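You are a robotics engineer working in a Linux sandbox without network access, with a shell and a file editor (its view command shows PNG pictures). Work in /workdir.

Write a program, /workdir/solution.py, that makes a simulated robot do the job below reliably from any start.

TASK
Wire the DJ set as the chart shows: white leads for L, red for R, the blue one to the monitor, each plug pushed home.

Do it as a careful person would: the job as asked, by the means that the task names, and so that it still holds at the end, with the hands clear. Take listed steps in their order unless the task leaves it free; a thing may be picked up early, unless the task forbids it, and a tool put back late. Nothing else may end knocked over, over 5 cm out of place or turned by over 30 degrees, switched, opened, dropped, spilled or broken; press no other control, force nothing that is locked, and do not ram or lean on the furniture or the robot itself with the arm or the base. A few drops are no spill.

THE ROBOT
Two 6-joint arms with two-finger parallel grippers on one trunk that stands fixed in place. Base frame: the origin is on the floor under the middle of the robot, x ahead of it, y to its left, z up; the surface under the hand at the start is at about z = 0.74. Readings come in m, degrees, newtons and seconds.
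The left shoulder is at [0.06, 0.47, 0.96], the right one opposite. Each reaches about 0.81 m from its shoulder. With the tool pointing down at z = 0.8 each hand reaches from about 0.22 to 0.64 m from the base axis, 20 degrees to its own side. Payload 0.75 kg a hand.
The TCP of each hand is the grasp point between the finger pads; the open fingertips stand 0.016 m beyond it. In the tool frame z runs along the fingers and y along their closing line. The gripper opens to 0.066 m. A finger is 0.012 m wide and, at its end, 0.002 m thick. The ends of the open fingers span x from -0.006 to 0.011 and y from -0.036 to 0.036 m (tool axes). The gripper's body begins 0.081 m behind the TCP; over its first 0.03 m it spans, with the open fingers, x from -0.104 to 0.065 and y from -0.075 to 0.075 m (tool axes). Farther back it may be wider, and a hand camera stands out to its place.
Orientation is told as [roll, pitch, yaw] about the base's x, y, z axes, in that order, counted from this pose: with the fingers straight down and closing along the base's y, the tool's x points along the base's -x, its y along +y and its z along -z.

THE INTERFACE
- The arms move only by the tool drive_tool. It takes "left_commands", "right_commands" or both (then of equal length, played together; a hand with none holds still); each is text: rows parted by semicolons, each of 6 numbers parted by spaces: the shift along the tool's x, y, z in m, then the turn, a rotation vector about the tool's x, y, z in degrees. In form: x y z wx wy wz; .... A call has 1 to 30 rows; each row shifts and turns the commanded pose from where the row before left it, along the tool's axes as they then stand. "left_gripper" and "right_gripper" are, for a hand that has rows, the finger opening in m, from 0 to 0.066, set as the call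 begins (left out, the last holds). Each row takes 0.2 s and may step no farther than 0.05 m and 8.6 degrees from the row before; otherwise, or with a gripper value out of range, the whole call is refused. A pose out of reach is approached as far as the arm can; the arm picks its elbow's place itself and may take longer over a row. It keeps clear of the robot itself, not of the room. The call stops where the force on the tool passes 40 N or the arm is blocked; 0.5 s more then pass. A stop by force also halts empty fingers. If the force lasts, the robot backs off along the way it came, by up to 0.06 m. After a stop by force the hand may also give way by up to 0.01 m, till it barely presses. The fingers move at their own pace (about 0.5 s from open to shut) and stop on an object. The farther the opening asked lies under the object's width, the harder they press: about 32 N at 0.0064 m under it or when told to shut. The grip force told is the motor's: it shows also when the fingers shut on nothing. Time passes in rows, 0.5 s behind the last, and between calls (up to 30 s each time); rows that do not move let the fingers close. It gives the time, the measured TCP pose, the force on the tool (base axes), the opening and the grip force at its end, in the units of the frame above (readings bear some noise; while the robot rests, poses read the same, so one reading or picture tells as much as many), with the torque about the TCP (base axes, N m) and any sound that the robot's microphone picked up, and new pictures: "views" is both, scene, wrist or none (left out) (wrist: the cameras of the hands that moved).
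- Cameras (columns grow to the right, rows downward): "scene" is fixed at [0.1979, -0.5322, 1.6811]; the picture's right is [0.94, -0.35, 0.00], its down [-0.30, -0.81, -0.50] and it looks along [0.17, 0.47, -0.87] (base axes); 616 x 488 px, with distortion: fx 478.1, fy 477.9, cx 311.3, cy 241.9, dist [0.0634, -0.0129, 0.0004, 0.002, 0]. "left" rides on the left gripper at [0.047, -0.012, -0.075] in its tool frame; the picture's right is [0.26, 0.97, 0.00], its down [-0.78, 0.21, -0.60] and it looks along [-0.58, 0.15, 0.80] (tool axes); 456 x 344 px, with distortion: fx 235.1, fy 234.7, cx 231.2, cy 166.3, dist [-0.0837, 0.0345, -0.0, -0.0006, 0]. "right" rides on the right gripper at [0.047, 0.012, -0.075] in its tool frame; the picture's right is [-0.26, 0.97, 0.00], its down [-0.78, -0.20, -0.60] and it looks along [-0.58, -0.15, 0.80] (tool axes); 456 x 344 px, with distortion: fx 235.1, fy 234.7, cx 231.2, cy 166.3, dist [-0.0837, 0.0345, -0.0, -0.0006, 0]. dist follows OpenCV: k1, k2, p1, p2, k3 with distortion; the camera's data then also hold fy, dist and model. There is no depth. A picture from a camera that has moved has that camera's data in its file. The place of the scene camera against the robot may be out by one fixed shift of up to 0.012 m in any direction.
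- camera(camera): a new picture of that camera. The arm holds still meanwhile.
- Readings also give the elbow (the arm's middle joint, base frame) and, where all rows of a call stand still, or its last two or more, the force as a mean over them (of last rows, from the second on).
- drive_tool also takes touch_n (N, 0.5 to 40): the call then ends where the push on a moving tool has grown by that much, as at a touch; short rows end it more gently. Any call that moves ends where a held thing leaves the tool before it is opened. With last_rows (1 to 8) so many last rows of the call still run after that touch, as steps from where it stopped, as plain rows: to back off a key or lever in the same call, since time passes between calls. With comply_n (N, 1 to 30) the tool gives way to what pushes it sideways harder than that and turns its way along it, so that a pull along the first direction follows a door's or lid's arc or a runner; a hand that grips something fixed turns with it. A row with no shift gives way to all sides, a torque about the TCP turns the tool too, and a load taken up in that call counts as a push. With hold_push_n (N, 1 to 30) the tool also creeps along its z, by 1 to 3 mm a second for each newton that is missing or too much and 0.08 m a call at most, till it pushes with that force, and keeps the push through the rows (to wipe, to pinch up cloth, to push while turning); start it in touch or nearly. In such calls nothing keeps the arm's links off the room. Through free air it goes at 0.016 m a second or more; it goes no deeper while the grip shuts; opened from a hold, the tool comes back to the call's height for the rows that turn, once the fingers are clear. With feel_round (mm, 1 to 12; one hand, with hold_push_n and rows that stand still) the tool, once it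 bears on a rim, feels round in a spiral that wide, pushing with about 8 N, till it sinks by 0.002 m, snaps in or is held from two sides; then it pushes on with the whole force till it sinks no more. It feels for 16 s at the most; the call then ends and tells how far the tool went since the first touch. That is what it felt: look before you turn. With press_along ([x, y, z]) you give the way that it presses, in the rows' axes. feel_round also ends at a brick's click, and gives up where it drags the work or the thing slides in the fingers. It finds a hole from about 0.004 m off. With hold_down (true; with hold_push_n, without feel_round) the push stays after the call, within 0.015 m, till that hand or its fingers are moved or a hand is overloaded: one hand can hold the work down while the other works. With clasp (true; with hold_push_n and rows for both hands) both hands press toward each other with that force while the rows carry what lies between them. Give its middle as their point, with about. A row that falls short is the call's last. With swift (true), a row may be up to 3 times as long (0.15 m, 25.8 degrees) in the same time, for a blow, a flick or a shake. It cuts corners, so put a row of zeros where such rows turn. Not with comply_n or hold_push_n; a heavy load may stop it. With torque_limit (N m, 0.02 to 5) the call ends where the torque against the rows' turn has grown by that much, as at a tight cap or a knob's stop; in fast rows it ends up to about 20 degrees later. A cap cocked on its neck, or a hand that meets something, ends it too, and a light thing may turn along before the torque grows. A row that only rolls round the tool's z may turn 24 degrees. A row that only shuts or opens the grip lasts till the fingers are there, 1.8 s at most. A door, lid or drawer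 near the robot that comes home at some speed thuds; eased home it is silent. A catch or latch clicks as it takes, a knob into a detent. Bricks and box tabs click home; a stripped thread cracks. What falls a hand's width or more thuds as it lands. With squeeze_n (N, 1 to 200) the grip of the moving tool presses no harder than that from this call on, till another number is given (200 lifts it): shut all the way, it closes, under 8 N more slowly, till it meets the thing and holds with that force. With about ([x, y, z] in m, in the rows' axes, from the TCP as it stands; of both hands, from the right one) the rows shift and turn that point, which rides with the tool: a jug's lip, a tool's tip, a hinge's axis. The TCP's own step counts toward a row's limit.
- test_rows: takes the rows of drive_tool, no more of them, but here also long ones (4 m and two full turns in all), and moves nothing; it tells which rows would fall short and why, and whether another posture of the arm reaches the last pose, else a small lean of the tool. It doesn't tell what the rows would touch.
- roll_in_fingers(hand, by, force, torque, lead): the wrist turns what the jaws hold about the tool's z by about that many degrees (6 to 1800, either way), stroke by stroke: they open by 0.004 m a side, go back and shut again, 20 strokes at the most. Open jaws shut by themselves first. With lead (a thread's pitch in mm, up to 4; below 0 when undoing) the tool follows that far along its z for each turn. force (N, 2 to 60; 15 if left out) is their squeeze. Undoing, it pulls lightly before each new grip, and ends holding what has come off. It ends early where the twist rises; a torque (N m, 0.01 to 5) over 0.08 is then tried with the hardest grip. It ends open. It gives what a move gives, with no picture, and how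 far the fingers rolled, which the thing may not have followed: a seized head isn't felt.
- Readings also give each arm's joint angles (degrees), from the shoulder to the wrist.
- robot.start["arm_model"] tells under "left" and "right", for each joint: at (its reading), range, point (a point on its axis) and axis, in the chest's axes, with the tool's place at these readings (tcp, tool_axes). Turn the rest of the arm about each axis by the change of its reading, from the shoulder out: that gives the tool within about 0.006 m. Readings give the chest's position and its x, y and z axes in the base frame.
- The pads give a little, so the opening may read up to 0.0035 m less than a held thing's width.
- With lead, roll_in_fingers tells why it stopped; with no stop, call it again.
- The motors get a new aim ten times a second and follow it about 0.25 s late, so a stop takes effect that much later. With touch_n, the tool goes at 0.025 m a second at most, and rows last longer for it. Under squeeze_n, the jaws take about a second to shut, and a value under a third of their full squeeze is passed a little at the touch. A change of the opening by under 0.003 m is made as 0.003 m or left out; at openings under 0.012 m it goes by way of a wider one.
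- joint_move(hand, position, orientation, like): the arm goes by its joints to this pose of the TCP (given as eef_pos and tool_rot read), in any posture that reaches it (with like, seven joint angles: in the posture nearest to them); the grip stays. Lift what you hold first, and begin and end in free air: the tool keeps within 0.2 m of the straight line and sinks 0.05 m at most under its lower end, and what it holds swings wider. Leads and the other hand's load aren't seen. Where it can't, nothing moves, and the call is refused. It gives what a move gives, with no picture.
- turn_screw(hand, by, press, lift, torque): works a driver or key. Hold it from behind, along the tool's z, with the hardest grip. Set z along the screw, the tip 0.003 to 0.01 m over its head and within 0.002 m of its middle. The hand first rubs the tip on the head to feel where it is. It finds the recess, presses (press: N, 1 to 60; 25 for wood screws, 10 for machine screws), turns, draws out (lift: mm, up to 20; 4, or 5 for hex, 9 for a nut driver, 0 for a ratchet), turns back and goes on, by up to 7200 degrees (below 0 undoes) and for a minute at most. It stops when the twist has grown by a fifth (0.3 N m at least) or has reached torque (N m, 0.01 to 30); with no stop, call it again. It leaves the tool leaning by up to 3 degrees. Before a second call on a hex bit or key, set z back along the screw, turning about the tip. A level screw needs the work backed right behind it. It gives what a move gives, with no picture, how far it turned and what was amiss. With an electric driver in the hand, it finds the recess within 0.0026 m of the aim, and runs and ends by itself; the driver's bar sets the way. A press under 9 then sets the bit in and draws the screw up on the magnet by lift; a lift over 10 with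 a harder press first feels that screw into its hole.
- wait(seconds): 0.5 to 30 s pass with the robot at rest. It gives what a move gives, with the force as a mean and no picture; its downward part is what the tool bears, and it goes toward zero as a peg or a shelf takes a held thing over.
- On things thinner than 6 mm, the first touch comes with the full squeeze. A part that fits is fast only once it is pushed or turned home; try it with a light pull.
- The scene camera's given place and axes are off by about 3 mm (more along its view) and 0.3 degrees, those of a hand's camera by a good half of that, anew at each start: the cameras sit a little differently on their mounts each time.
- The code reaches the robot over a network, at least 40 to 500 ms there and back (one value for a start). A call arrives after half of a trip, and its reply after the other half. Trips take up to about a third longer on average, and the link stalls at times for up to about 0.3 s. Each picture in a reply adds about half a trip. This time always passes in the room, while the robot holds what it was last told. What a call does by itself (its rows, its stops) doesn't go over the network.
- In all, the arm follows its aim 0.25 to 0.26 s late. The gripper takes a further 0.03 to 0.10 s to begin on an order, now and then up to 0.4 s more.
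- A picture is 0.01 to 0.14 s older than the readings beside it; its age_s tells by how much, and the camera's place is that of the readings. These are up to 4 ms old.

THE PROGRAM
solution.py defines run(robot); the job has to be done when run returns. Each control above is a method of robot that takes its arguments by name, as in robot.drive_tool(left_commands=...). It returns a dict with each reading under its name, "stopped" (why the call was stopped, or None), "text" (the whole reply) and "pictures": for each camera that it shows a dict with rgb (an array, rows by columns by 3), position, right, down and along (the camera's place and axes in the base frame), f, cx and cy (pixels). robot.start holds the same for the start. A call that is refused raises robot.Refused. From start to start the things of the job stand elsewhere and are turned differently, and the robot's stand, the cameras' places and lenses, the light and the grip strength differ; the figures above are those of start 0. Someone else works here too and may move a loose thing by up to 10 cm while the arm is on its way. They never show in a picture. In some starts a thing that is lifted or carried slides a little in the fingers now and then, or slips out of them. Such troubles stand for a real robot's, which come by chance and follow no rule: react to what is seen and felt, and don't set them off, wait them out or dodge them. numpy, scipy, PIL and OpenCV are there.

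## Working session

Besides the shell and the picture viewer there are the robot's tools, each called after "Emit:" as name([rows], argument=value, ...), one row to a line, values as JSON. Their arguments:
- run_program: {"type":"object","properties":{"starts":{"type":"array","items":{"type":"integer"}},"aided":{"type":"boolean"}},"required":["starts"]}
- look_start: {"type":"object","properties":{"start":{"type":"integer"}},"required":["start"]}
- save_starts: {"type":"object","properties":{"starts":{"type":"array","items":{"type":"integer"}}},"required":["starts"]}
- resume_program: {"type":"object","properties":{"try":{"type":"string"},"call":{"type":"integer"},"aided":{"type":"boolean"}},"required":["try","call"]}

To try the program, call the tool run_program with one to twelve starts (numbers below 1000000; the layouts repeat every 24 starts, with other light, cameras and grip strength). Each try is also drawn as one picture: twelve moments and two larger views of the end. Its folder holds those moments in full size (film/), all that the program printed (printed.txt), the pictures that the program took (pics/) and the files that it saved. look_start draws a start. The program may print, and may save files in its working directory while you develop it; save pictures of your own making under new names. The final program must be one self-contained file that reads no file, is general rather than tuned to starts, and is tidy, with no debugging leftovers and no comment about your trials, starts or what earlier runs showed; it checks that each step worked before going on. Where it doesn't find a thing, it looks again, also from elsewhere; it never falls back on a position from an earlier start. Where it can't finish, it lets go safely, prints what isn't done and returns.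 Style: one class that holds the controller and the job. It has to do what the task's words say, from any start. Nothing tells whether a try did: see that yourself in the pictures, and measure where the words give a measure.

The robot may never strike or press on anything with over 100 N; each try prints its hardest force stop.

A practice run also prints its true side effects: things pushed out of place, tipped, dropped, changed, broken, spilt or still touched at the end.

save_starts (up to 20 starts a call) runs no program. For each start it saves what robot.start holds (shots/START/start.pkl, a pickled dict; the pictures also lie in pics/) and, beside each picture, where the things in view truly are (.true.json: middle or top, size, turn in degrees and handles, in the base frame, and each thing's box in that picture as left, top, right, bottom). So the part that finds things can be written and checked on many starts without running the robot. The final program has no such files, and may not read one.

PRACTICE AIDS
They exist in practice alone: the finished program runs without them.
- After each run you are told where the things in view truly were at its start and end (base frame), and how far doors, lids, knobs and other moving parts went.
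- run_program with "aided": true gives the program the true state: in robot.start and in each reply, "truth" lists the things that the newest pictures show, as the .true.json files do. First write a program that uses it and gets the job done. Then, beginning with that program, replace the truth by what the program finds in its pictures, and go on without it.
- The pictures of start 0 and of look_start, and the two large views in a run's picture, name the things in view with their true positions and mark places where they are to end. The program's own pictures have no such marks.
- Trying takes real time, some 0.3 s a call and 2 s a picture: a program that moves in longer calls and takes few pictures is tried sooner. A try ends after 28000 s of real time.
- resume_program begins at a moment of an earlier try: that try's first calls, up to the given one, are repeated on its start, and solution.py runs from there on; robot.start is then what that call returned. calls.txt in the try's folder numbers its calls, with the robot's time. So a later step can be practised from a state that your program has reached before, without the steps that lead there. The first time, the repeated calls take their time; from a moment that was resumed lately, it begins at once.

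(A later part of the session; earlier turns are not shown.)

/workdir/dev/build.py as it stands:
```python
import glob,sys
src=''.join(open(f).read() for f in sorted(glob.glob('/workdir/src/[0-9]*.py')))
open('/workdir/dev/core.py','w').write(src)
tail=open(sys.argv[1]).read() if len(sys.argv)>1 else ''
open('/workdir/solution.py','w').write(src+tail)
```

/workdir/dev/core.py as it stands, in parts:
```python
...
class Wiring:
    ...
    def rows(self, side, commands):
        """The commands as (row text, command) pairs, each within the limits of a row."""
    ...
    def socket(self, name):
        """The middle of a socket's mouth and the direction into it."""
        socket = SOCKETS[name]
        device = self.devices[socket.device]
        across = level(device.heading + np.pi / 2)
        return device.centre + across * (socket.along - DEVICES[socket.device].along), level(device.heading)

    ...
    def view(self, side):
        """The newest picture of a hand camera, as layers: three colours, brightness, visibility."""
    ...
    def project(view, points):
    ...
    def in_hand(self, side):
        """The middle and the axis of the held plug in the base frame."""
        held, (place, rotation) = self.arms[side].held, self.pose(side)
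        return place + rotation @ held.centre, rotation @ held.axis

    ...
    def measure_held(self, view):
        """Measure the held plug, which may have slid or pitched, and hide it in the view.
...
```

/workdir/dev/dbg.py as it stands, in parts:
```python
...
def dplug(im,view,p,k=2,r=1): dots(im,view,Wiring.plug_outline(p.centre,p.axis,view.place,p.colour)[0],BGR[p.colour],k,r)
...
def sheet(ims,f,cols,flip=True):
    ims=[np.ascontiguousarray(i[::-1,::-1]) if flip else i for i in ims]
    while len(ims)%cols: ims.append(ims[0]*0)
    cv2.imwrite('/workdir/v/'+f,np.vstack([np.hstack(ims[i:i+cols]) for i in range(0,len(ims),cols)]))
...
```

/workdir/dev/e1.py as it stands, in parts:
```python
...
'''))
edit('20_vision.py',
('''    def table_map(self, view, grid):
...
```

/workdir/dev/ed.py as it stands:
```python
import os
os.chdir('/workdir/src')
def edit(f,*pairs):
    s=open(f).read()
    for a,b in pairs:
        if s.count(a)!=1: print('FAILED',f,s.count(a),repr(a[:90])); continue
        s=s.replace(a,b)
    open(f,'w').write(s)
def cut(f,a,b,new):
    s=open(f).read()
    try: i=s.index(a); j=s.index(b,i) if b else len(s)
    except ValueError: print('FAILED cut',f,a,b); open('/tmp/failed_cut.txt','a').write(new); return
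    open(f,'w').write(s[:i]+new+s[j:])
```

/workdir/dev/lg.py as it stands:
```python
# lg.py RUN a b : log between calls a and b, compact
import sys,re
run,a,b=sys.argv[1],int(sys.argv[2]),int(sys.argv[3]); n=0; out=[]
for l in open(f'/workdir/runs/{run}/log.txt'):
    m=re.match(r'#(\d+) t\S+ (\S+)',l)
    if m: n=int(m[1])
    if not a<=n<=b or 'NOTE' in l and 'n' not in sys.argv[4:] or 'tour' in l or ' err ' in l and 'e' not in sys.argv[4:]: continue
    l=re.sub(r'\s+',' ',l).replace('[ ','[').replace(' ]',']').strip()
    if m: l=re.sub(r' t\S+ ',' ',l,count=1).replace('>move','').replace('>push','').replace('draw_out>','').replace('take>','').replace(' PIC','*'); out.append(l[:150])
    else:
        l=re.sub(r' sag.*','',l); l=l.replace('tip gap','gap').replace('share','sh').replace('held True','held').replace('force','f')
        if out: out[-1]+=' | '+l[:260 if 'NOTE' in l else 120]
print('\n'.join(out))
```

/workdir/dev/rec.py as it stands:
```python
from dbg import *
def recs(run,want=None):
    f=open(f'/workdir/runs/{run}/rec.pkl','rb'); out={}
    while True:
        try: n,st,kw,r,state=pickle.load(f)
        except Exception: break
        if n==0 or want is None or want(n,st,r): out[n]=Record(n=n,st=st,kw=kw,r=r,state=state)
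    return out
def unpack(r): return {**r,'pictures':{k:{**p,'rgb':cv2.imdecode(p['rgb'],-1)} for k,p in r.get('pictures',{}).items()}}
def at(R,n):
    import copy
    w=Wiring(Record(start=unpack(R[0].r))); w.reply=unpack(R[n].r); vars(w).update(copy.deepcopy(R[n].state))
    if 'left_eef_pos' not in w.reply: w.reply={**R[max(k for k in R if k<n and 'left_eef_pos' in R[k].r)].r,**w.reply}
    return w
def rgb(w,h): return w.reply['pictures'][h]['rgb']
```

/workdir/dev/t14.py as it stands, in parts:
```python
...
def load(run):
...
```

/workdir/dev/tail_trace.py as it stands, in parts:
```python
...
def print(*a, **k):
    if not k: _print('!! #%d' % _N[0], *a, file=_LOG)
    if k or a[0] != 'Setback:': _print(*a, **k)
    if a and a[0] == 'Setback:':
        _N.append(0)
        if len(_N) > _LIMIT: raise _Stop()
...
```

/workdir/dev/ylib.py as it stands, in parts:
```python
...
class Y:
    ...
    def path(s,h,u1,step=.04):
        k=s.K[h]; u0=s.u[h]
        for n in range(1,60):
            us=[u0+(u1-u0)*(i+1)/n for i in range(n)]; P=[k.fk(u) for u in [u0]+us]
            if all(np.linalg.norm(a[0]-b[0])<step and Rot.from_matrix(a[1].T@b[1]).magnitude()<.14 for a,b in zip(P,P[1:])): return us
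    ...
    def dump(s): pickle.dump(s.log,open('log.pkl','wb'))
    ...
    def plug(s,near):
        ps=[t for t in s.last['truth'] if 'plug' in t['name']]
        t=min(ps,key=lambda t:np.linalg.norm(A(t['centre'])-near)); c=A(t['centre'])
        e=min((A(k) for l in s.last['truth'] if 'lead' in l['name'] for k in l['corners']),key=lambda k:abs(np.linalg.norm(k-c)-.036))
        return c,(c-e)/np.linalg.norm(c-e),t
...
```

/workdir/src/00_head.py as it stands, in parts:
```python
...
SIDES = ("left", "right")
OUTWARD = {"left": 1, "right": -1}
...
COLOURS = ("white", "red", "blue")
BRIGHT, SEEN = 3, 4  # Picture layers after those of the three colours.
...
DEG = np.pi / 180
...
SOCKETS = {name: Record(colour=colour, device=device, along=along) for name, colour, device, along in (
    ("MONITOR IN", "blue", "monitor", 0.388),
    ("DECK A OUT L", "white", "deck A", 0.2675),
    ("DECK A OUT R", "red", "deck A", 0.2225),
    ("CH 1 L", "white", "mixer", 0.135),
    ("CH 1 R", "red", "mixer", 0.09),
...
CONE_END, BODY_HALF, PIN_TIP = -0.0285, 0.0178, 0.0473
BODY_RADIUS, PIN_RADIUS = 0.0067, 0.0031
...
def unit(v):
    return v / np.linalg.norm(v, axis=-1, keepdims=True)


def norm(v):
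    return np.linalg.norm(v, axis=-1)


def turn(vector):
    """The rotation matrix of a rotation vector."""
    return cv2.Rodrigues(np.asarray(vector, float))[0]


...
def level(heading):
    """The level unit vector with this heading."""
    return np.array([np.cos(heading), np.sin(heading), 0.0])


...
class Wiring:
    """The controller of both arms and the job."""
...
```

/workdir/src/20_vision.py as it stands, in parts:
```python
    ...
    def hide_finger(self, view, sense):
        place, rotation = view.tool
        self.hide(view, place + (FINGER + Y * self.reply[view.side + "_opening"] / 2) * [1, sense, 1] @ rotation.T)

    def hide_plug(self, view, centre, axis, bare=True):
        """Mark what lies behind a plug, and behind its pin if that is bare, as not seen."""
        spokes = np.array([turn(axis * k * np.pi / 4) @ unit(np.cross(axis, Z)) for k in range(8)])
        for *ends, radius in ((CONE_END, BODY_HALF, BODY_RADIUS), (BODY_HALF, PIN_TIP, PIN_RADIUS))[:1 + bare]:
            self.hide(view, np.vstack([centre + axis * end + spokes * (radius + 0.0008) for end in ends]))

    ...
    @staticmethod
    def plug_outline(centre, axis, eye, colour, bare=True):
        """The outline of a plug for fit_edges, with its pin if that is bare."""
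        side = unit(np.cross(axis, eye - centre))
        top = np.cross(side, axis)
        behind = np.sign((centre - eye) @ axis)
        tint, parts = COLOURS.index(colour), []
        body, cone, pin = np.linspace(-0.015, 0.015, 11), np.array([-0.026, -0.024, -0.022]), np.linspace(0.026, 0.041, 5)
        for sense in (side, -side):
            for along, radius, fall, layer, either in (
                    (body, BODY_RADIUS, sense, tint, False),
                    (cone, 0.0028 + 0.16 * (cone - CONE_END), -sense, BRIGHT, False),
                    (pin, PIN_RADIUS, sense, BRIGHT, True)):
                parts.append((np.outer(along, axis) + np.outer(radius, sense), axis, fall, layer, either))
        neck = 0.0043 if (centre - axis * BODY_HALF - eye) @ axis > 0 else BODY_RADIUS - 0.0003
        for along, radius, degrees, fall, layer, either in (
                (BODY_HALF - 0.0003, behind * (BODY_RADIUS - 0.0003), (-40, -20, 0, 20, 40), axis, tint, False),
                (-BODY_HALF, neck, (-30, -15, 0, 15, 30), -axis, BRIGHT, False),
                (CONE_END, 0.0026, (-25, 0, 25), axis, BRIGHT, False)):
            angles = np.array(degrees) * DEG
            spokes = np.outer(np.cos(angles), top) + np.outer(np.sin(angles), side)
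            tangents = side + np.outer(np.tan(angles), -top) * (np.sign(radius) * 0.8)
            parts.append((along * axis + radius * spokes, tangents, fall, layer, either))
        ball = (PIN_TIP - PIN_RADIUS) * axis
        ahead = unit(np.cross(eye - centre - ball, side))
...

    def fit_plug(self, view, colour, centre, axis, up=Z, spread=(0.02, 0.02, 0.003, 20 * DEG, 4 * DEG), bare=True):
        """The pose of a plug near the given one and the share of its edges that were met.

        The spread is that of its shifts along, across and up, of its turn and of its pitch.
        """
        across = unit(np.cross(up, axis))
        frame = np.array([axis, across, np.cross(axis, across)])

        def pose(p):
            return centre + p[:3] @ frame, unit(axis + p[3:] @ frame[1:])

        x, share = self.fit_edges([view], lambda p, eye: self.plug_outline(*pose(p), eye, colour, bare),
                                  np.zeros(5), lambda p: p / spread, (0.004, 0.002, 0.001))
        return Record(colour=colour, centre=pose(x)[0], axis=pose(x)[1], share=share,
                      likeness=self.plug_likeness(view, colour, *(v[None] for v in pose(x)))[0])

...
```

```bash
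cd /workdir/src; grep -n "midway\|held=None" *.py; grep -n "def measure_held" -A32 50_pick.py; cat ../dev/t16.py
```

```text
10_motion.py:22:            sag=SAG.copy(), play=PLAY.copy(), command=None, adrift=True, opening=0.066, held=None)
50_pick.py:105:        centre = held.centre * [1, 0, 1] + Y * np.median(arm.midway or [0.0])
50_pick.py:106:        spread = (0.005, 0.001 / (1 + len(arm.midway[:9])), UP, 0.02 * DEG, PITCH * DEG)
50_pick.py:120:            arm.midway.append(held.centre[1])
95:    def measure_held(self, view):
96-        """Measure the held plug, which may have slid or pitched, and hide it in the view.
97-
98-        Across the pads all plugs of a hand lie alike, and only the camera's own finger covers them.
99-        """
100-        arm, (place, rotation) = self.arms[view.side], view.tool
101-        held, soft = arm.held, Record(**vars(view))
102-        soft.layers = cv2.GaussianBlur(view.layers, (0, 0), BLUR)
103-        soft.layers[..., SEEN] = 1
104-        self.hide_finger(soft, -OUTWARD[view.side])
105-        centre = held.centre * [1, 0, 1] + Y * np.median(arm.midway or [0.0])
106-        spread = (0.005, 0.001 / (1 + len(arm.midway[:9])), UP, 0.02 * DEG, PITCH * DEG)
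107-        best = None
108-        for slide, pitch in sorted(itertools.product((0, -0.005, 0.005, -0.011, 0.011), (0, -10, 10)),
109-                                   key=lambda start: abs(start[0]) + abs(start[1]) / 2000):
110-            axis = rotation @ turn(Y * pitch * DEG) @ unit(held.axis * [1, 0, 1])
111-            fit = self.fit_plug(soft, held.plug.colour, place + rotation @ centre + axis * slide, axis,
112-                                -rotation[:, 2], spread)
113-            if not best or fit.share > best.share + BETTER:
114-                best = fit
115-            if best.share > GOOD:
116-                break
117-        if best.share > 0.45:
118-            held.centre, held.axis = (best.centre - place) @ rotation, best.axis @ rotation
119-        if best.share > 0.7:
120-            arm.midway.append(held.centre[1])
121-        self.hide_plug(view, place + rotation @ held.centre, rotation @ held.axis)
122-        self.last = best
123-        return best.share > 0.45
124-
125-    @staticmethod
126-    def holding(held, centre, heading, roll):
127-        """The tool's pose that puts the held plug level at this place and heading."""
from rec import *
import copy,sys,core
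vars(core).update(dict(BLUR=1.2,UP=.001,PITCH=4,BETTER=.08,GOOD=.7)); vars(core).update(eval('dict(%s)'%(sys.argv[1] if len(sys.argv)>1 else '')))
H=pickle.load(open('holds.pkl','rb')); rows=[]; mid={}
for run,h,start,seq in H:
    if len(seq)<4: continue
    w=Wiring(Record(start=unpack(start))); held=copy.deepcopy(seq[0].state['arms'][h].held); tips=[]; er=[]
    init=held.centre+held.axis*PIN_TIP,np.arctan2(held.axis[2],-held.axis[0])/DEG
    for s in seq:
        vars(w).update(copy.deepcopy(s.state)); w.reply=unpack(s.r); w.arms[h].held=held; w.arms[h].midway=mid.get((run,h),[])
        ok=w.measure_held(w.view(h)); mid[(run,h)]=w.arms[h].midway
        tips.append(np.r_[(held.centre+held.axis*PIN_TIP)*1000,np.arctan2(held.axis[2],-held.axis[0])/DEG,ok,w.last.share])
        c,ax=w.in_hand(h); T=[t for t in s.r['truth'] if 'plug' in t['name'] and norm(t['centre']-c-ax*.0095)<.009]
        if T:
            E=min((np.array(k) for t in s.r['truth'] if 'lead' in t['name'] for k in t['corners']),key=lambda k:norm(k-T[0]['centre']+ax*.036))
            tax=unit(T[0]['centre']-E)
            if tax@ax>.9: er.append((np.arcsin(ax[2])-np.arcsin(tax[2]))/DEG)
    t=np.array(tips); rows.append((run,h,seq[0].n,held.plug.colour,np.ptp(t[1:,:4],axis=0),t[:,4].mean(),np.mean(er) if er else np.nan,t[-1,:4]-np.r_[init[0]*1000,init[1]],t[:,5]*100))
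for c in COLOURS:
    A=np.array([np.r_[r[4],r[5],r[6]] for r in rows if r[3]==c]); I=np.array([r[7] for r in rows if r[3]==c])
    print(c,len(A),'range tip xyz,pitch: mean',A[:,:4].mean(0),'max',A[:,:4].max(0),'ok %.2f'%A[:,4].mean(),'pitch err %.1f±%.1f'%(np.nanmean(A[:,5]),np.nanstd(A[:,5])),'vs initial',I.mean(0),I.std(0),'share',np.percentile([r[8] for r in rows if r[3]==c],[0,5,50]))
for r in rows:
    if r[4][:3].max()>1.6 or r[5]<1 or abs(r[6])>4: print('  ',r[0][9:],*r[1:6],'%.1f'%r[6],r[7],r[8].astype(int))
```

```bash
cd /workdir/dev; python3 - <<'E'
from ed import *
edit('10_motion.py',("opening=0.066, held=None)","opening=0.066, held=None, midway=[])"))
E
python3 build.py; cat > t17.py <<'E'
# t17.py 'params' start:n … : the four views of a hold with the new fit
from rec import *
import copy,sys,core
vars(core).update(dict(BLUR=1.2,UP=.001,PITCH=4,BETTER=.08,GOOD=.7)); vars(core).update(eval('dict(%s)'%sys.argv[1]))
H=pickle.load(open('holds.pkl','rb')); mid={}; ims=[]
for run,h,start,seq in H:
    if len(seq)<4 or not any(a.split(':')[0]==run[9:] for a in sys.argv[2:]): continue
    w=Wiring(Record(start=unpack(start))); held=copy.deepcopy(seq[0].state['arms'][h].held)
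    for s in seq:
        vars(w).update(copy.deepcopy(s.state)); w.reply=unpack(s.r); w.arms[h].held=held; w.arms[h].midway=mid.get((run,h),[])
        v=w.view(h); ok=w.measure_held(v); mid[(run,h)]=w.arms[h].midway
        if f'{run[9:]}:{seq[0].n}' in sys.argv:
            k=3; im=cv2.resize(np.ascontiguousarray(rgb(w,h)[...,::-1]),None,fx=k,fy=k,interpolation=cv2.INTER_CUBIC); im=(255*(im/255)**.55).astype(np.uint8)
            p,r=v.tool; dplug(im,v,Record(centre=p+r@held.centre,axis=r@held.axis,colour='red'),k,1)
            u=Wiring.project(v,(p+r@np.array([-.01,0,.014]))[None])[0]*k; x0=int(u[0])-110
            im=np.ascontiguousarray(im[0:420,x0:x0+220][::-1,::-1])
            cv2.putText(im,f'{run[9:]} #{s.n} {w.last.share:.2f}',(3,15),0,.5,(0,255,255)); ims.append(im)
sheet(ims,'a.png',8,False)
E
OMP_NUM_THREADS=1 python3 t17.py '' 11:643 11:727 12:189 12:354
```

```text
(no output)
```

View /workdir/v/a.png

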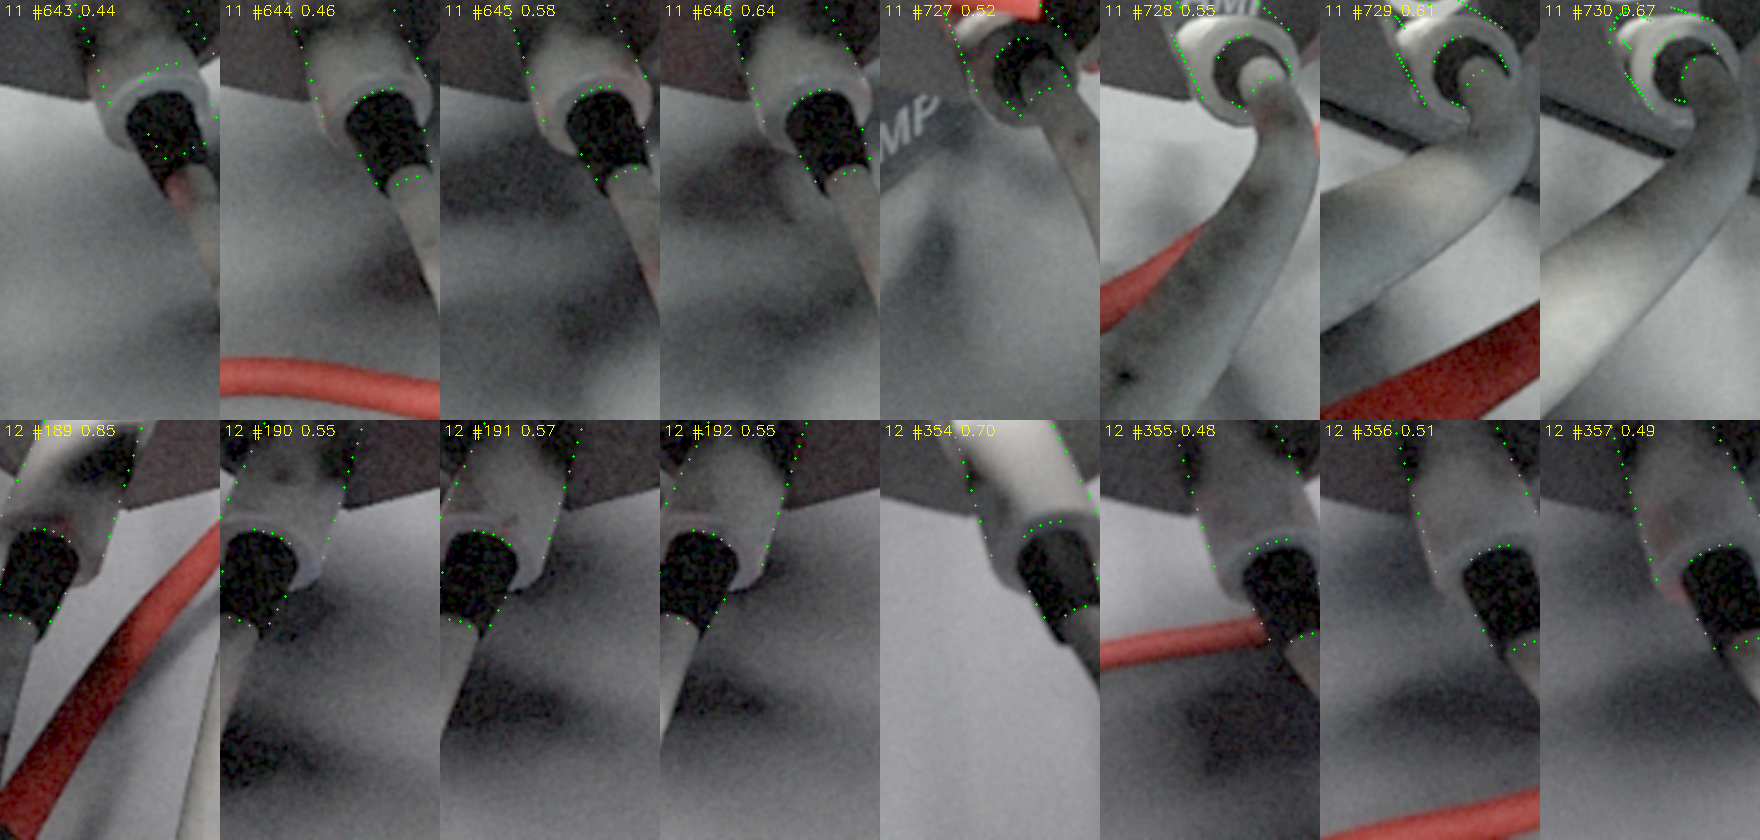

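```bash
cd /workdir/dev; sed -i 's/u=Wiring.project(v,(p+r@np.array(\[-.01,0,.014\]))\[None\])\[0\]\*k; x0=int(u\[0\])-110/u=Wiring.project(v,(p+r@np.array([-.003,0,.012]))[None])[0]*k; x0=int(u[0])-110; y0=int(u[1])-200/; s/im\[0:420,x0:x0+220\]/im[y0:y0+420,x0:x0+220]/' t17.py; OMP_NUM_THREADS=1 python3 t17.py '' 11:643 11:727 12:189 12:354; python3 lg.py 015_start11 716 735
```

```text
#716 let_go>lay_down>release r[311.6 -341.6 811.5] F[4 2 -3] o19.5 | == LAID bL:320,-358,0? mate 2L:278,-38,91 | locate DECK B OUT L False [520.1 -258.6 785.6] 0
#717 find_devices>look_at>travel r[320.2 -359.3 973.2] F[-2 0 -3] o66.0* | ring DECK B OUT L True [521.2 -257.6 785.6] 1.0 sh 1.00 1 | locate DECK B OUT L True [521.2 -257.6 785.6] 1 | == NEXT #720 pL:478,-430,-39 ease 0.34 missing
#721 pick>travel l[224.1 389. 1003.9] F[4 -2 0] o65.5
#722 pick>travel r[469.9 -395.3 830.] F[-4 -1 2] o40.0* | spot [-5. 26.] False
#723 pick r[481.2 -412.3 789.] F[-5 -1 2] o26.0*
#724 pick>feel r[476.1 -413.5 762.7] F[1 1 1] o26.0
#725 pick>feel r[474.6 -412.9 760.6] F[1 0 2] o26.0
#726 pick>grip r[474.2 -412.5 760.3] F[-1 -1 5] o12.3
#727 pick>lift r[482.8 -404. 816.] F[1 0 -6] o12.5* | held [-2.1 0.4 16.9] tilt 41.1 yaw -1.4 tip [-37.7 -0.7 48.] sh 0.61
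#728 line_up>travel r[392.4 -388.8 791.2] F[-2 -2 2] o12.5* | held [2.8 0.6 11.6] tilt 52.6 yaw -3.7 tip [-25.9 -2.4 49.1] sh 0.36 | ring AMP IN L True [521.8 -406.3 783.9] 0.0 sh 1.00 1
#729 line_up r[436.8 -395.6 782.2] F[-2 -1 3] o12.5* | held [-0.5 -0.3 14.2] tilt 42.4 yaw -4.6 tip [-35.4 -4.1 45.9] sh 0.59 | ring AMP IN L True [523.2 -406.5 783.7] 0.0 sh 0.86 2
#730 line_up r[454.1 -396.4 791.1] F[-4 -1 2] o12.5* | held [3.4 0.8 9.4] tilt 52.0 yaw -5.2 tip [-25.6 -3.5 46.5] sh 0.28 | ring AMP IN L True [523.7 -406.8 783.8] 0.0 sh 0.81 3 | gap 16.0 miss [0. -5.5 -3.1] -> -0.6108652381980153
#731 enter r[458.6 -403.1 785.8] F[-16 1 6] o12.5
#732 enter r[459. -402.3 785.3] F[-20 -2 6] o12.5
#733 enter r[459.1 -401.8 785.] F[-20 -1 5] o12.5
#734 enter>feel r[462.6 -404.6 781.] F[-24 -4 4] o12.5
#735 enter r[462.8 -404.4 780.9] F[-16 -1 4] o12.5 | gap 5.0 miss [0. -7.3 -8.2] f 0
```

View /workdir/v/a.png

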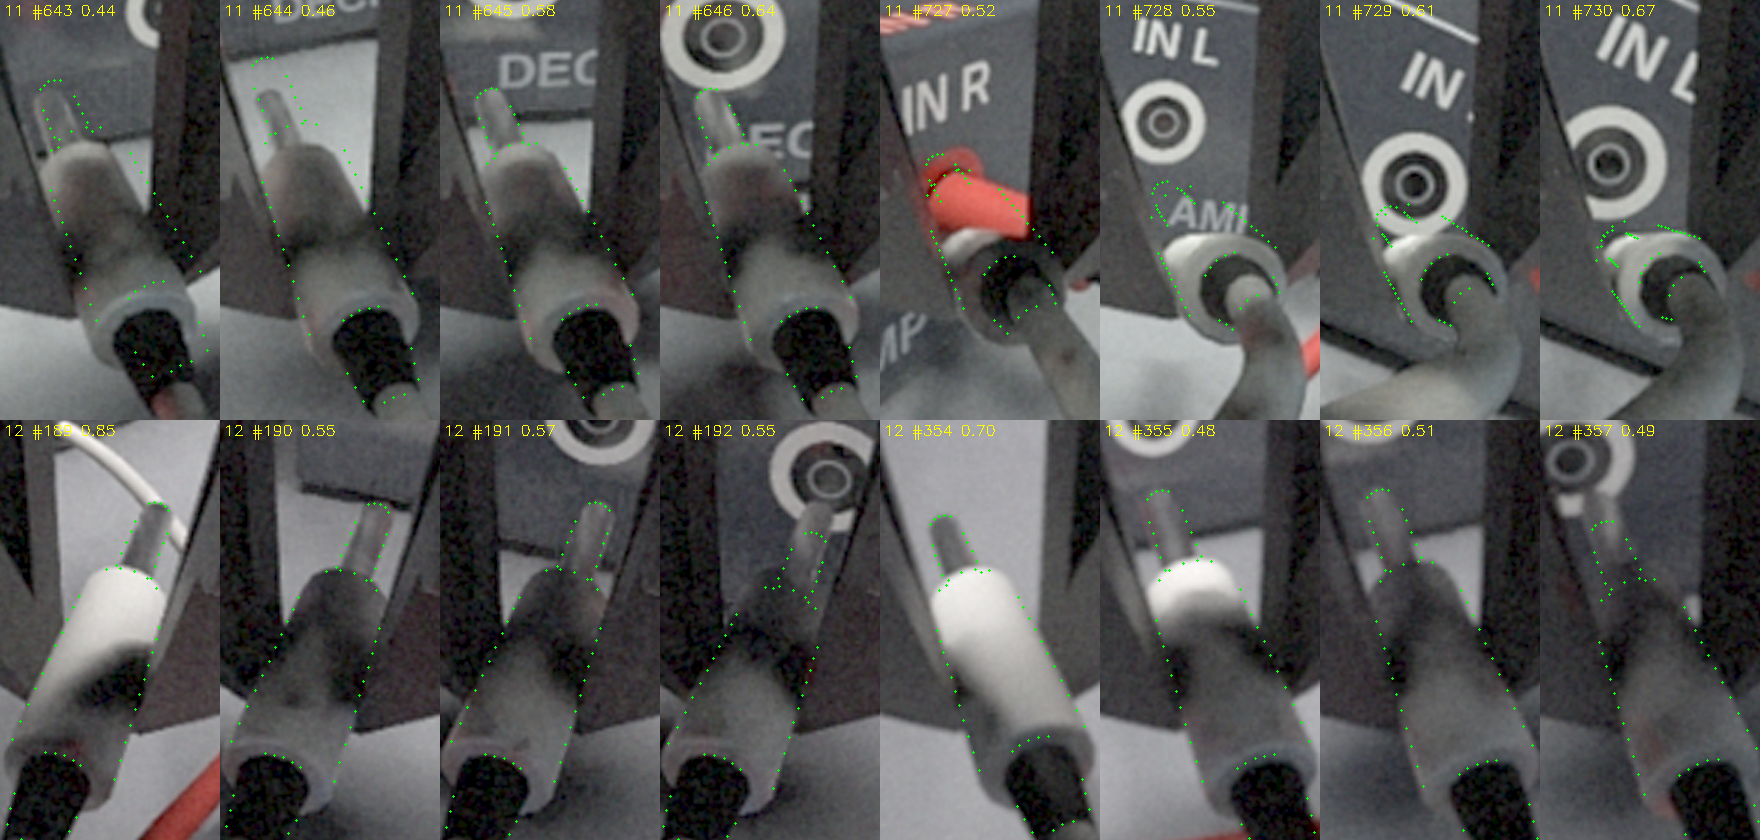

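```bash
cd /workdir/dev; python3 - <<'E'
from ed import *
cut('50_pick.py','    def measure_held','    @staticmethod\n    def holding','''    def measure_held(self, view):
        """Measure the held plug, which may have slid or pitched, and hide it in the view.

        Across the pads all plugs of a hand lie alike, and only the camera's own finger covers them.
        """
        arm, (place, rotation) = self.arms[view.side], view.tool
        held, soft = arm.held, Record(**vars(view))
        soft.layers = cv2.GaussianBlur(view.layers, (0, 0), BLUR)
        soft.layers[..., SEEN] = 1
        self.hide_finger(soft, -OUTWARD[view.side])
        centre = place + rotation @ (held.centre * [1, 0, 1] + Y * np.median(arm.midway or [0.0]))
        across = 0.001 / (1 + len(arm.midway[:9]))

        def fit(slide, pitch, doubt):
            axis = rotation @ turn(Y * pitch * DEG) @ unit(held.axis * [1, 0, 1])
            return self.fit_plug(soft, held.plug.colour, centre + axis * slide, axis, -rotation[:, 2],
                                 (doubt, across, doubt * UP, 0.02 * DEG, doubt * PITCH), shaded=SHADE)

        best = fit(0, 0, TIGHT if held.measured else FIRST)
        needed = best.share + BETTER
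        for slide, pitch in itertools.product((0, -0.005, 0.005, -0.011, 0.011), (0, -10, 10)):
            if needed < GOOD:
                other = fit(slide, pitch, 0.002)
                if other.share > needed:
                    best, needed = other, other.share + 0.03
        if best.share > 0.45:
            held.centre, held.axis, held.measured = (best.centre - place) @ rotation, best.axis @ rotation, True
        if best.share > 0.7:
            arm.midway.append(held.centre[1])
        self.hide_plug(view, place + rotation @ held.centre, rotation @ held.axis)
        self.last = best
        return best.share > 0.45

''')
edit('20_vision.py',("def plug_outline(centre, axis, eye, colour, bare=True):","def plug_outline(centre, axis, eye, colour, bare=True, shaded=False):"),
("(body, BODY_RADIUS, sense, tint, False),","(body, BODY_RADIUS, sense, tint, shaded and colour == 'white'),"),
("(-40, -20, 0, 20, 40), axis, tint, False),","(-40, -20, 0, 20, 40), axis, tint, shaded and colour == 'white'),"),
("20 * DEG, 4 * DEG), bare=True):","20 * DEG, 4 * DEG), bare=True, shaded=False):"),("eye, colour, bare),","eye, colour, bare, shaded),"))
E
python3 build.py
sed -i 's/dict(BLUR=1.2,UP=.001,PITCH=4,BETTER=.08,GOOD=.7)/dict(BLUR=.7,UP=.6,PITCH=20,BETTER=.12,GOOD=.9,SHADE=True,TIGHT=.0002,FIRST=.001)/; s/held=copy.deepcopy(seq\[0\].state\[.arms.\]\[h\].held)/&; held.measured=False/' t16.py t17.py
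export OMP_NUM_THREADS=1; (python3 t16.py > /tmp/o1 & python3 t16.py 'SHADE=False' > /tmp/o2; wait); cat /tmp/o1; head -3 /tmp/o2;  (python3 t16.py BLUR=.3 > /tmp/o1 & python3 t16.py 'TIGHT=.0001' > /tmp/o2; wait); head -3 /tmp/o1; head -3 /tmp/o2
```

```text
white 54 range tip xyz,pitch: mean [0.42 0.05 0.52 0.53] max [ 7.34  0.69 14.48  8.83] ok 0.98 pitch err 0.4±2.8 vs initial [-0.04  0.33  0.42 -0.72] [2.06 0.62 3.   3.68] share [32.35 55.55 73.91]
red 44 range tip xyz,pitch: mean [0.26 0.04 0.4  0.41] max [4.77 0.28 7.55 9.95] ok 0.99 pitch err 0.2±1.9 vs initial [ 0.21  0.32 -1.57 -1.05] [1.25 0.61 1.72 1.99] share [34.78 62.7  76.67]
blue 16 range tip xyz,pitch: mean [0.11 0.03 0.24 0.19] max [1.04 0.07 3.06 2.13] ok 1.00 pitch err -0.0±0.5 vs initial [ 0.17  0.16 -1.45 -0.83] [0.88 0.41 1.6  1.3 ] share [53.19 58.83 75.28]
   0 right 116 white [2.02 0.2  2.27 4.58] 1.0 0.1 [-1.62  0.46 -5.51 -8.46] [80 87 83 83]
   0 right 177 red [0.   0.06 0.04 0.02] 1.0 4.5 [-2.73  0.41 -6.52 -8.21] [52 70 76 71]
   0 right 415 red [0.55 0.04 2.12 0.82] 1.0 nan [ 1.2   0.44 -2.23 -0.69] [58 72 75 85]
   11 left 415 blue [1.04 0.03 3.06 2.13] 1.0 -0.4 [-1.08  0.62 -5.5  -5.41] [67 78 83 71]
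   11 left 471 red [0.02 0.01 0.09 0.09] 1.0 -7.8 [ 0.41  0.66 -0.19 -0.09] [80 68 80 74]
   11 right 727 white [ 7.34  0.02 14.48  8.83] 0.75 9.6 [ 9.46  0.76 15.53 19.66] [55 38 58 54]
   11 right 869 white [0. 0. 0. 0.] 0.25 10.9 [0.91 0.77 7.75 8.5 ] [51 34 32 37]
   12 right 354 white [4.74 0.69 4.24 6.39] 1.0 nan [ 6.38 -0.41  4.77  7.01] [74 66 53 56]
   18 left 467 white [0.01 0.03 0.03 0.02] 1.0 -7.4 [-0.98  0.41  1.07 -0.94] [85 65 65 63]
   23 right 617 white [0.87 0.02 1.69 1.52] 1.0 2.2 [-1.8   0.12  0.14 -3.1 ] [51 59 63 75]
   3 right 449 white [1.88 0.04 0.34 1.43] 1.0 nan [-2.75  0.03  2.72 -1.71] [65 75 77 77]
   5 right 201 red [4.77 0.28 7.55 9.95] 0.75 3.7 [ -3.7    0.54  -8.08 -10.43] [34 59 63 80]
   5 right 457 red [1.63 0.03 1.58 1.85] 1.0 nan [-0.67 -0.02 -0.91 -2.31] [88 73 68 76]
white 54 range tip xyz,pitch: mean [0.51 0.08 0.85 1.02] max [ 9.71  0.74 15.66 19.96] ok 0.93 pitch err 0.4±3.6 vs initial [-0.    0.33  0.34 -0.75] [2.06 0.62 3.96 4.63] share [29.73 43.45 63.04]
red 44 range tip xyz,pitch: mean [0.18 0.04 0.34 0.36] max [4.77 0.28 7.55 9.95] ok 0.99 pitch err -0.0±2.1 vs initial [ 0.11  0.31 -1.41 -1.04] [1.22 0.59 1.73 1.98] share [34.78 63.78 76.6 ]
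blue 16 range tip xyz,pitch: mean [0.22 0.03 0.43 0.23] max [1.08 0.13 3.07 2.17] ok 1.00 pitch err 0.2±0.5 vs initial [ 0.27  0.2  -1.73 -0.99] [0.74 0.37 1.73 1.32] share [48.94 60.13 74.99]
white 54 range tip xyz,pitch: mean [0.58 0.05 0.5  0.78] max [12.13  0.83  7.62 16.15] ok 0.98 pitch err 0.5±4.3 vs initial [-0.21  0.31 -0.01 -1.01] [2.16 0.61 2.21 2.7 ] share [38.24 55.48 77.39]
red 44 range tip xyz,pitch: mean [0.3  0.04 0.53 0.42] max [ 4.78  0.34  7.77 10.17] ok 0.99 pitch err 0.1±1.9 vs initial [ 0.27  0.28 -1.61 -0.97] [1.43 0.61 1.92 2.04] share [38.3  63.49 78.26]
blue 16 range tip xyz,pitch: mean [0.18 0.02 0.13 0.13] max [1.06 0.05 1.28 0.9 ] ok 1.00 pitch err 0.1±0.5 vs initial [ 0.36  0.07 -1.98 -0.94] [1.17 0.37 1.79 1.6 ] share [57.45 59.64 76.6 ]
white 54 range tip xyz,pitch: mean [0.45 0.06 0.59 0.56] max [ 7.33  0.68 14.39  8.84] ok 0.98 pitch err 0.2±3.2 vs initial [-0.03  0.33  0.41 -0.71] [2.04 0.62 2.94 3.68] share [31.43 54.3  75.  ]
red 44 range tip xyz,pitch: mean [0.23 0.04 0.4  0.37] max [4.77 0.31 7.56 9.93] ok 0.99 pitch err 0.1±1.9 vs initial [ 0.27  0.31 -1.58 -0.99] [1.27 0.61 1.79 2.  ] share [34.78 62.09 76.2 ]
blue 16 range tip xyz,pitch: mean [0.08 0.02 0.21 0.15] max [1.03 0.04 3.09 2.16] ok 1.00 pitch err 0.1±0.5 vs initial [ 0.39  0.11 -1.83 -0.87] [0.85 0.36 1.86 1.32] share [51.06 59.57 76.6 ]
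```

```bash
cd /workdir/dev; cat al.py; cat ins.py; python3 - <<'E'
from rec import *
H=pickle.load(open('holds.pkl','rb'))
s=H[20][3][-1]; print(s.st); print([ (t['name'],t['centre'],t.get('turn')) for t in s.r['truth']][:12]); print([t for t in s.r['truth'] if 'plug' in t['name']][0])
E
```

```text
# alignment truth: error of (tip - socket) at the last look of line_up, and outcome of the first touch
from rec import *
import sys,glob,re
rows=[]
for d in sorted(glob.glob('/workdir/runs/%s*'%sys.argv[1])):
    run=d.split('/')[-1]; f=open(d+'/rec.pkl','rb'); L=[]
    while True:
        try: n,st,kw,r,state=pickle.load(f)
        except Exception: break
        if n==0: start=unpack(r)
        r=dict(r); r['pic']=bool(r.pop('pictures',0)); L.append(Record(n=n,st=st,r=r,state=state))
    home=np.array([t['centre'] for t in L[-1].r['truth']+L[-2].r['truth']+L[-3].r['truth'] if 'plug' in t['name'] and abs(t['centre'][2]-.785)<.001])
    w=Wiring(Record(start=start)); vars(w).update(L[-1].state); m=w.devices['mixer'].centre
    face=np.median(home[:,0])+.008
    my=np.median([h[1]-s.along for h in home for s in SOCKETS.values() if s.device=='mixer' and abs(h[1]-s.along-m[1])<.008])
    for a,b in zip(L,L[1:]):
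        if a.st=='line_up>move' and b.st.startswith('enter'):
            vars(w).update(b.state); w.reply=a.r
            side=[h for h in SIDES if w.arms[h].held][0]; name=w.arms[side].held.plug.socket
            if SOCKETS[name].device!='mixer': 
                if SOCKETS[name].device in('amp','monitor'): continue
            c,ax=w.in_hand(side); mouth,inw=w.socket(name)
            T=min((np.array(t['centre']) for t in a.r['truth'] if 'plug' in t['name']),key=lambda p:norm(p-c))
            E=min((np.array(k) for t in a.r['truth'] if 'lead' in t['name'] for k in t['corners']),key=lambda k:norm(k-T+ax*.036))
            tax=unit(T-E); ty=my+SOCKETS[name].along
            if SOCKETS[name].device!='mixer':
                h=min(home,key=lambda p:abs(p[1]-ty)); ty=h[1] if abs(h[1]-ty)<.008 else np.nan
            S=np.array([face,ty,.785])
            k=b.n
            while L[k].st.startswith('enter') and not L[k].r['pic']: k+=1
            miss=L[k].st=='enter>move'
            e_plug=c+ax*.0095-T; e_sock=mouth-S
            w.reply=[x for x in L[b.n:k+1] if x.st=='enter>feel'][0].r; g,ms=w.tip_offset(side,name)
            w.reply=L[[x.n for x in L[b.n:k+1] if x.st=='enter>feel'][0]-1].r; g0,ms0=w.tip_offset(side,name)
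            rows.append((side=='left',miss,*(e_plug-e_sock)*1000,*(ax-tax)[1:]/DEG,*e_sock*1000,*ms0[1:]*1000,*ms[1:]*1000,g*1000,int(run.split('start')[1]),a.n))
A=np.array(rows); np.save('al.npy',A)
print('cols: rel err x y z | axis err y z | socket err x y z | miss before y z | miss after feel y z, gap')
for s in (1,0):
    for ms in (0,1):
        B=A[(A[:,0]==s)&(A[:,1]==ms)][:,2:15]; print('left' if s else 'right','missed' if ms else 'entered',len(B)); print('  mean',np.nanmean(B,0).round(1)); print('  sd  ',np.nanstd(B,0).round(1))
import sys,re,glob
al='all' in sys.argv
for run in [a for a in sys.argv[1:] if a!='all']:
  for d in sorted(glob.glob(f'/workdir/runs/{run}'+'*'*('_' not in run))):
    print('--',d.split('/')[-1]); seq=[]; side=''; name=''; n0=0; ok=[]
    def flush(res):
        global seq
        s=' '.join(seq)
        if seq and (al or '/' in s or '!' not in s or 'STOP' in s): print('  ',n0,side,name,res,s)
        elif seq: ok.append(seq[-1].split(':')[0])
        seq=[]
    for l in open(d+'/log.txt'):
        m=re.match(r'#(\d+) t\S+ (\S+) (\w)\[',l)
        if m:
            n,st=m[1],m[2]; snap='snap' in l
            if 'enter' in st and not seq: n0=n; side=m[3]
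            if st=='enter>move' and 'PIC' in l: seq.append('/')
            if 'STOP' in l and 'push' in st: seq.append('STOP')
        if l.startswith('== NEXT'): flush('-'); name=l.split()[3].split(':')[0]
        m=re.match(r'  tip gap (\S+) miss \[\s*(\S+)\s+(\S+)\s+(\S+)\s*\] force (\S+)',l)
        if m and 'check' not in st: seq.append('%s:%.0f%s'%(m[5],float(m[1]),'!'*snap)+('(%.0f,%.0f)'%(float(m[3]),float(m[4])) if max(abs(float(m[3])),abs(float(m[4])))>2.5 else ''))
        if l.startswith('== RESULT'): flush(l.split(' device')[0].split()[-1])
    print('   plain, snapped at',*ok)
line_up>move
[('white lead', [0.389, -0.223, 0.75], None), ('white plug', [0.518, -0.03, 0.785], None), ('white plug', [0.418, -0.491, 0.747], None), ('red lead', [0.393, -0.276, 0.752], None), ('red plug', [0.518, -0.075, 0.785], None), ('red plug', [0.395, -0.555, 0.747], None), ('white lead', [0.35, 0.166, 0.759], None), ('white plug', [0.48, 0.239, 0.782], None), ('white plug', [0.518, 0.105, 0.785], None), ('red lead', [0.367, 0.112, 0.762], None), ('red plug', [0.517, 0.193, 0.785], None), ('red plug', [0.518, 0.06, 0.785], None)]
{'name': 'white plug', 'centre': [0.518, -0.03, 0.785], 'size': [0.014, 0.014, 0.076], 'yaw': 89.0, 'tilt': 90, 'foot_top_z': [0.776, 0.794]}
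```

```bash
cd /workdir/dev; cat > t18.py <<'E'
# error of (tip - socket) against truth with the present measure_held
from rec import *
import copy,sys,core,glob,os
vars(core).update(dict(BLUR=.7,UP=.6,PITCH=20,BETTER=.12,GOOD=.9,SHADE=True,TIGHT=.0002,FIRST=.001)); vars(core).update(eval('dict(%s)'%(sys.argv[1] if len(sys.argv)>1 else '')))
H=pickle.load(open('holds.pkl','rb'))
if not os.path.exists('truths.pkl'):
    TR={}
    for run in {x[0] for x in H}:
        f=open(f'/workdir/runs/{run}/rec.pkl','rb'); L=[]
        while True:
            try: n,st,kw,r,state=pickle.load(f)
            except Exception: break
            L.append(Record(n=n,truth=r['truth'],state=state))
        home=np.array([t['centre'] for t in L[-1].truth+L[-2].truth+L[-3].truth if 'plug' in t['name'] and abs(t['centre'][2]-.785)<.001]); m=L[-1].state['devices']['mixer'].centre
        face=np.median(home[:,0])+.008; my=np.median([h[1]-s.along for h in home for s in SOCKETS.values() if s.device=='mixer' and abs(h[1]-s.along-m[1])<.008])
        for r,h,start,seq in H:
            if r==run and len(seq)==4:
                name=seq[0].state['arms'][h].held.plug.socket
                if SOCKETS[name].device in('amp','monitor'): continue
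                ty=my+SOCKETS[name].along
                if SOCKETS[name].device!='mixer':
                    q=min(home,key=lambda p:abs(p[1]-ty)); ty=q[1] if abs(q[1]-ty)<.008 else np.nan
                TR[run,seq[0].n]=(np.array([face,ty,.785]),L[seq[3].n+1].state)
    pickle.dump(TR,open('truths.pkl','wb'))
TR=pickle.load(open('truths.pkl','rb')); rows=[]; mid={}
for run,h,start,seq in H:
    if len(seq)<4: continue
    w=Wiring(Record(start=unpack(start))); held=copy.deepcopy(seq[0].state['arms'][h].held); held.measured=False; init=copy.deepcopy(held)
    for s in seq:
        vars(w).update(copy.deepcopy(s.state)); w.reply=unpack(s.r); w.arms[h].held=held; w.arms[h].midway=mid.get((run,h),[])
        ok=w.measure_held(w.view(h)); mid[(run,h)]=w.arms[h].midway
    if (run,seq[0].n) not in TR: continue
    S,st=TR[run,seq[0].n]; w.devices=st['devices']; mouth=w.socket(held.plug.socket)[0]; out=[]
    for k in (held,st['arms'][h].held,init):
        w.arms[h].held=k; c,ax=w.in_hand(h)
        T=min((t for t in s.r['truth'] if 'plug' in t['name']),key=lambda t:norm(t['centre']-c))
        E=min((np.array(k) for t in s.r['truth'] if 'lead' in t['name'] for k in t['corners']),key=lambda k:norm(k-T['centre']+ax*.036)); tax=unit(T['centre']-E)
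        tax=level(T['yaw']*DEG-np.pi/2); tax=tax*np.sign(tax[0]); tax[2]=np.sin(abs(90-T['tilt'])*DEG)*np.sign((T['centre']-E)[2]+1e-9)
        out+=list((c+ax*PIN_TIP-mouth-(T['centre']+tax*.0378-S))*1000)
    rows.append((held.plug.colour,h,run,seq[0].n,np.array(out),T['tilt'],T['yaw']))
print('tip error xyz: new | old | initial')
for c in COLOURS:
  for h in SIDES:
    A=np.array([r[4] for r in rows if r[0]==c and r[1]==h])
    if len(A): print(c,h,len(A),'median',np.nanmedian(A,0).round(1),'sd',np.nanstd(A,0).round(1))
if 'v' in sys.argv: [print(*r) for r in rows]
E
export OMP_NUM_THREADS=1; python3 t18.py '' ; python3 t18.py BLUR=.3
```

```text
tip error xyz: new | old | initial
white left 26 median [-0.5 -0.4  1.5 -1.1 -1.   2.  -0.  -0.4  1.4] sd [11.2  9.   7.4 11.4  9.   7.4 11.3  9.1  7.3]
white right 21 median [-38.8 -44.3  -1.  -40.1 -44.    0.4 -40.7 -44.7  -1. ] sd [49.5 60.6 12.9 48.9 60.5 11.3 49.1 60.1 13. ]
red left 19 median [-0.1  1.3  0.7  0.2  1.   1.1  0.7  0.6 -0.5] sd [12.6 20.9  0.7 12.6 20.9  0.7 12.3 21.   1.3]
red right 18 median [  0.7 -50.4   1.2   0.4 -50.1   0.9   1.4 -49.9  -0.3] sd [54.5 40.  17.4 54.4 39.8 17.8 54.5 40.2 18. ]
blue left 8 median [ 1.5  2.6  0.   1.9  2.2  0.9  1.6  2.  -0.8] sd [14.2 19.4  0.8 14.4 19.4  1.1 14.4 19.6  1.3]
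tip error xyz: new | old | initial
white left 26 median [-0.8 -0.4  1.6 -1.1 -1.   2.  -0.  -0.4  1.4] sd [11.3  9.   7.4 11.4  9.   7.4 11.3  9.1  7.3]
white right 21 median [-39.5 -44.3  -0.2 -40.1 -44.    0.4 -40.7 -44.7  -1. ] sd [49.9 60.6 12.6 48.9 60.5 11.3 49.1 60.1 13. ]
red left 19 median [-0.1  1.3  0.5  0.2  1.   1.1  0.7  0.6 -0.5] sd [12.5 20.9  0.8 12.6 20.9  0.7 12.3 21.   1.3]
red right 18 median [  1.  -50.6   1.1   0.4 -50.1   0.9   1.4 -49.9  -0.3] sd [54.8 40.  17.1 54.4 39.8 17.8 54.5 40.2 18. ]
blue left 8 median [ 0.7  2.6  0.5  1.9  2.2  0.9  1.6  2.  -0.8] sd [14.2 19.5  1.1 14.4 19.4  1.1 14.4 19.6  1.3]
```

```bash
cd /workdir/dev; python3 - <<'E'
s=open('t18.py').read()
s=s.replace("        out+=list(","        if norm(T['centre']-c-ax*.0095)>.008: out+=[np.nan]*3; continue\n        tax[1]=ax[1]; tax[0]=1\n        out+=list(")
s=s.replace("len(A),'median'","np.isfinite(A[:,2]).sum(),'median'")
open('t18.py','w').write(s)
E
export OMP_NUM_THREADS=1; python3 t18.py '' 2>/dev/null; python3 t18.py BLUR=.3 2>/dev/null; python3 t18.py BLUR=.3,UP=.2 2>/dev/null
```

```text
tip error xyz: new | old | initial
white left 23 median [-1.   0.1  1.4 -1.4 -0.1  1.9 -1.1 -0.   1.4] sd [3.3 1.1 0.6 3.2 1.1 1.6 3.2 0.9 1.5]
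white right 5 median [-2.6 -0.1  1.6 -2.3  0.   2.7 -1.9 -0.8  1.7] sd [1.5 0.4 0.8 1.1 0.5 0.7 1.3 0.8 2.5]
red left 16 median [-0.2  0.2  0.8 -0.   0.1  1.1  0.4  0.2 -0.4] sd [2.4 1.  0.6 2.1 1.1 0.6 2.2 0.9 1.1]
red right 4 median [ 0.6  0.4  3.4  0.4 -0.   0.2  1.9 -0.7 -0.3] sd [1.  0.5 4.  0.7 0.3 0.8 0.6 0.8 1.1]
blue left 7 median [-0.7  0.2 -0.3 -0.6 -0.1  0.1  0.  -0.6 -0.8] sd [0.7 0.5 0.8 1.1 0.5 1.  0.5 0.9 1.4]
tip error xyz: new | old | initial
white left 23 median [-1.2  0.1  1.6 -1.4 -0.1  1.9 -1.1 -0.   1.4] sd [3.3 1.1 0.7 3.2 1.1 1.6 3.2 0.9 1.5]
white right 5 median [-2.5 -0.2  1.9 -2.3  0.   2.7 -1.9 -0.8  1.7] sd [1.2 0.4 0.6 1.1 0.5 0.7 1.3 0.8 2.5]
red left 17 median [-0.2  0.1  0.5 -0.   0.1  1.1  0.4  0.2 -0.4] sd [2.4 1.  0.6 2.1 1.1 0.6 2.2 0.9 1.1]
red right 4 median [ 0.6  0.3  3.6  0.4 -0.   0.2  1.9 -0.7 -0.3] sd [1.  0.4 4.1 0.7 0.3 0.8 0.6 0.8 1.1]
blue left 7 median [-0.8  0.2  0.4 -0.6 -0.1  0.1  0.  -0.6 -0.8] sd [0.8 0.5 1.2 1.1 0.5 1.  0.5 0.9 1.4]
tip error xyz: new | old | initial
white left 22 median [-1.3  0.2  1.7 -1.4 -0.1  1.9 -1.1 -0.   1.4] sd [3.2 1.  0.8 3.2 1.1 1.6 3.2 0.9 1.5]
white right 5 median [-2.4 -0.1  2.3 -2.3  0.   2.7 -1.9 -0.8  1.7] sd [0.8 0.4 4.3 1.1 0.5 0.7 1.3 0.8 2.5]
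red left 16 median [ 0.3  0.2  0.7 -0.   0.1  1.1  0.4  0.2 -0.4] sd [2.2 1.  0.9 2.1 1.1 0.6 2.2 0.9 1.1]
red right 4 median [ 0.4  0.4  3.8  0.4 -0.   0.2  1.9 -0.7 -0.3] sd [1.1 0.4 3.9 0.7 0.3 0.8 0.6 0.8 1.1]
blue left 6 median [-0.3 -0.2 -0.1 -0.6 -0.1  0.1  0.  -0.6 -0.8] sd [1.  0.6 1.  1.1 0.5 1.  0.5 0.9 1.4]
```

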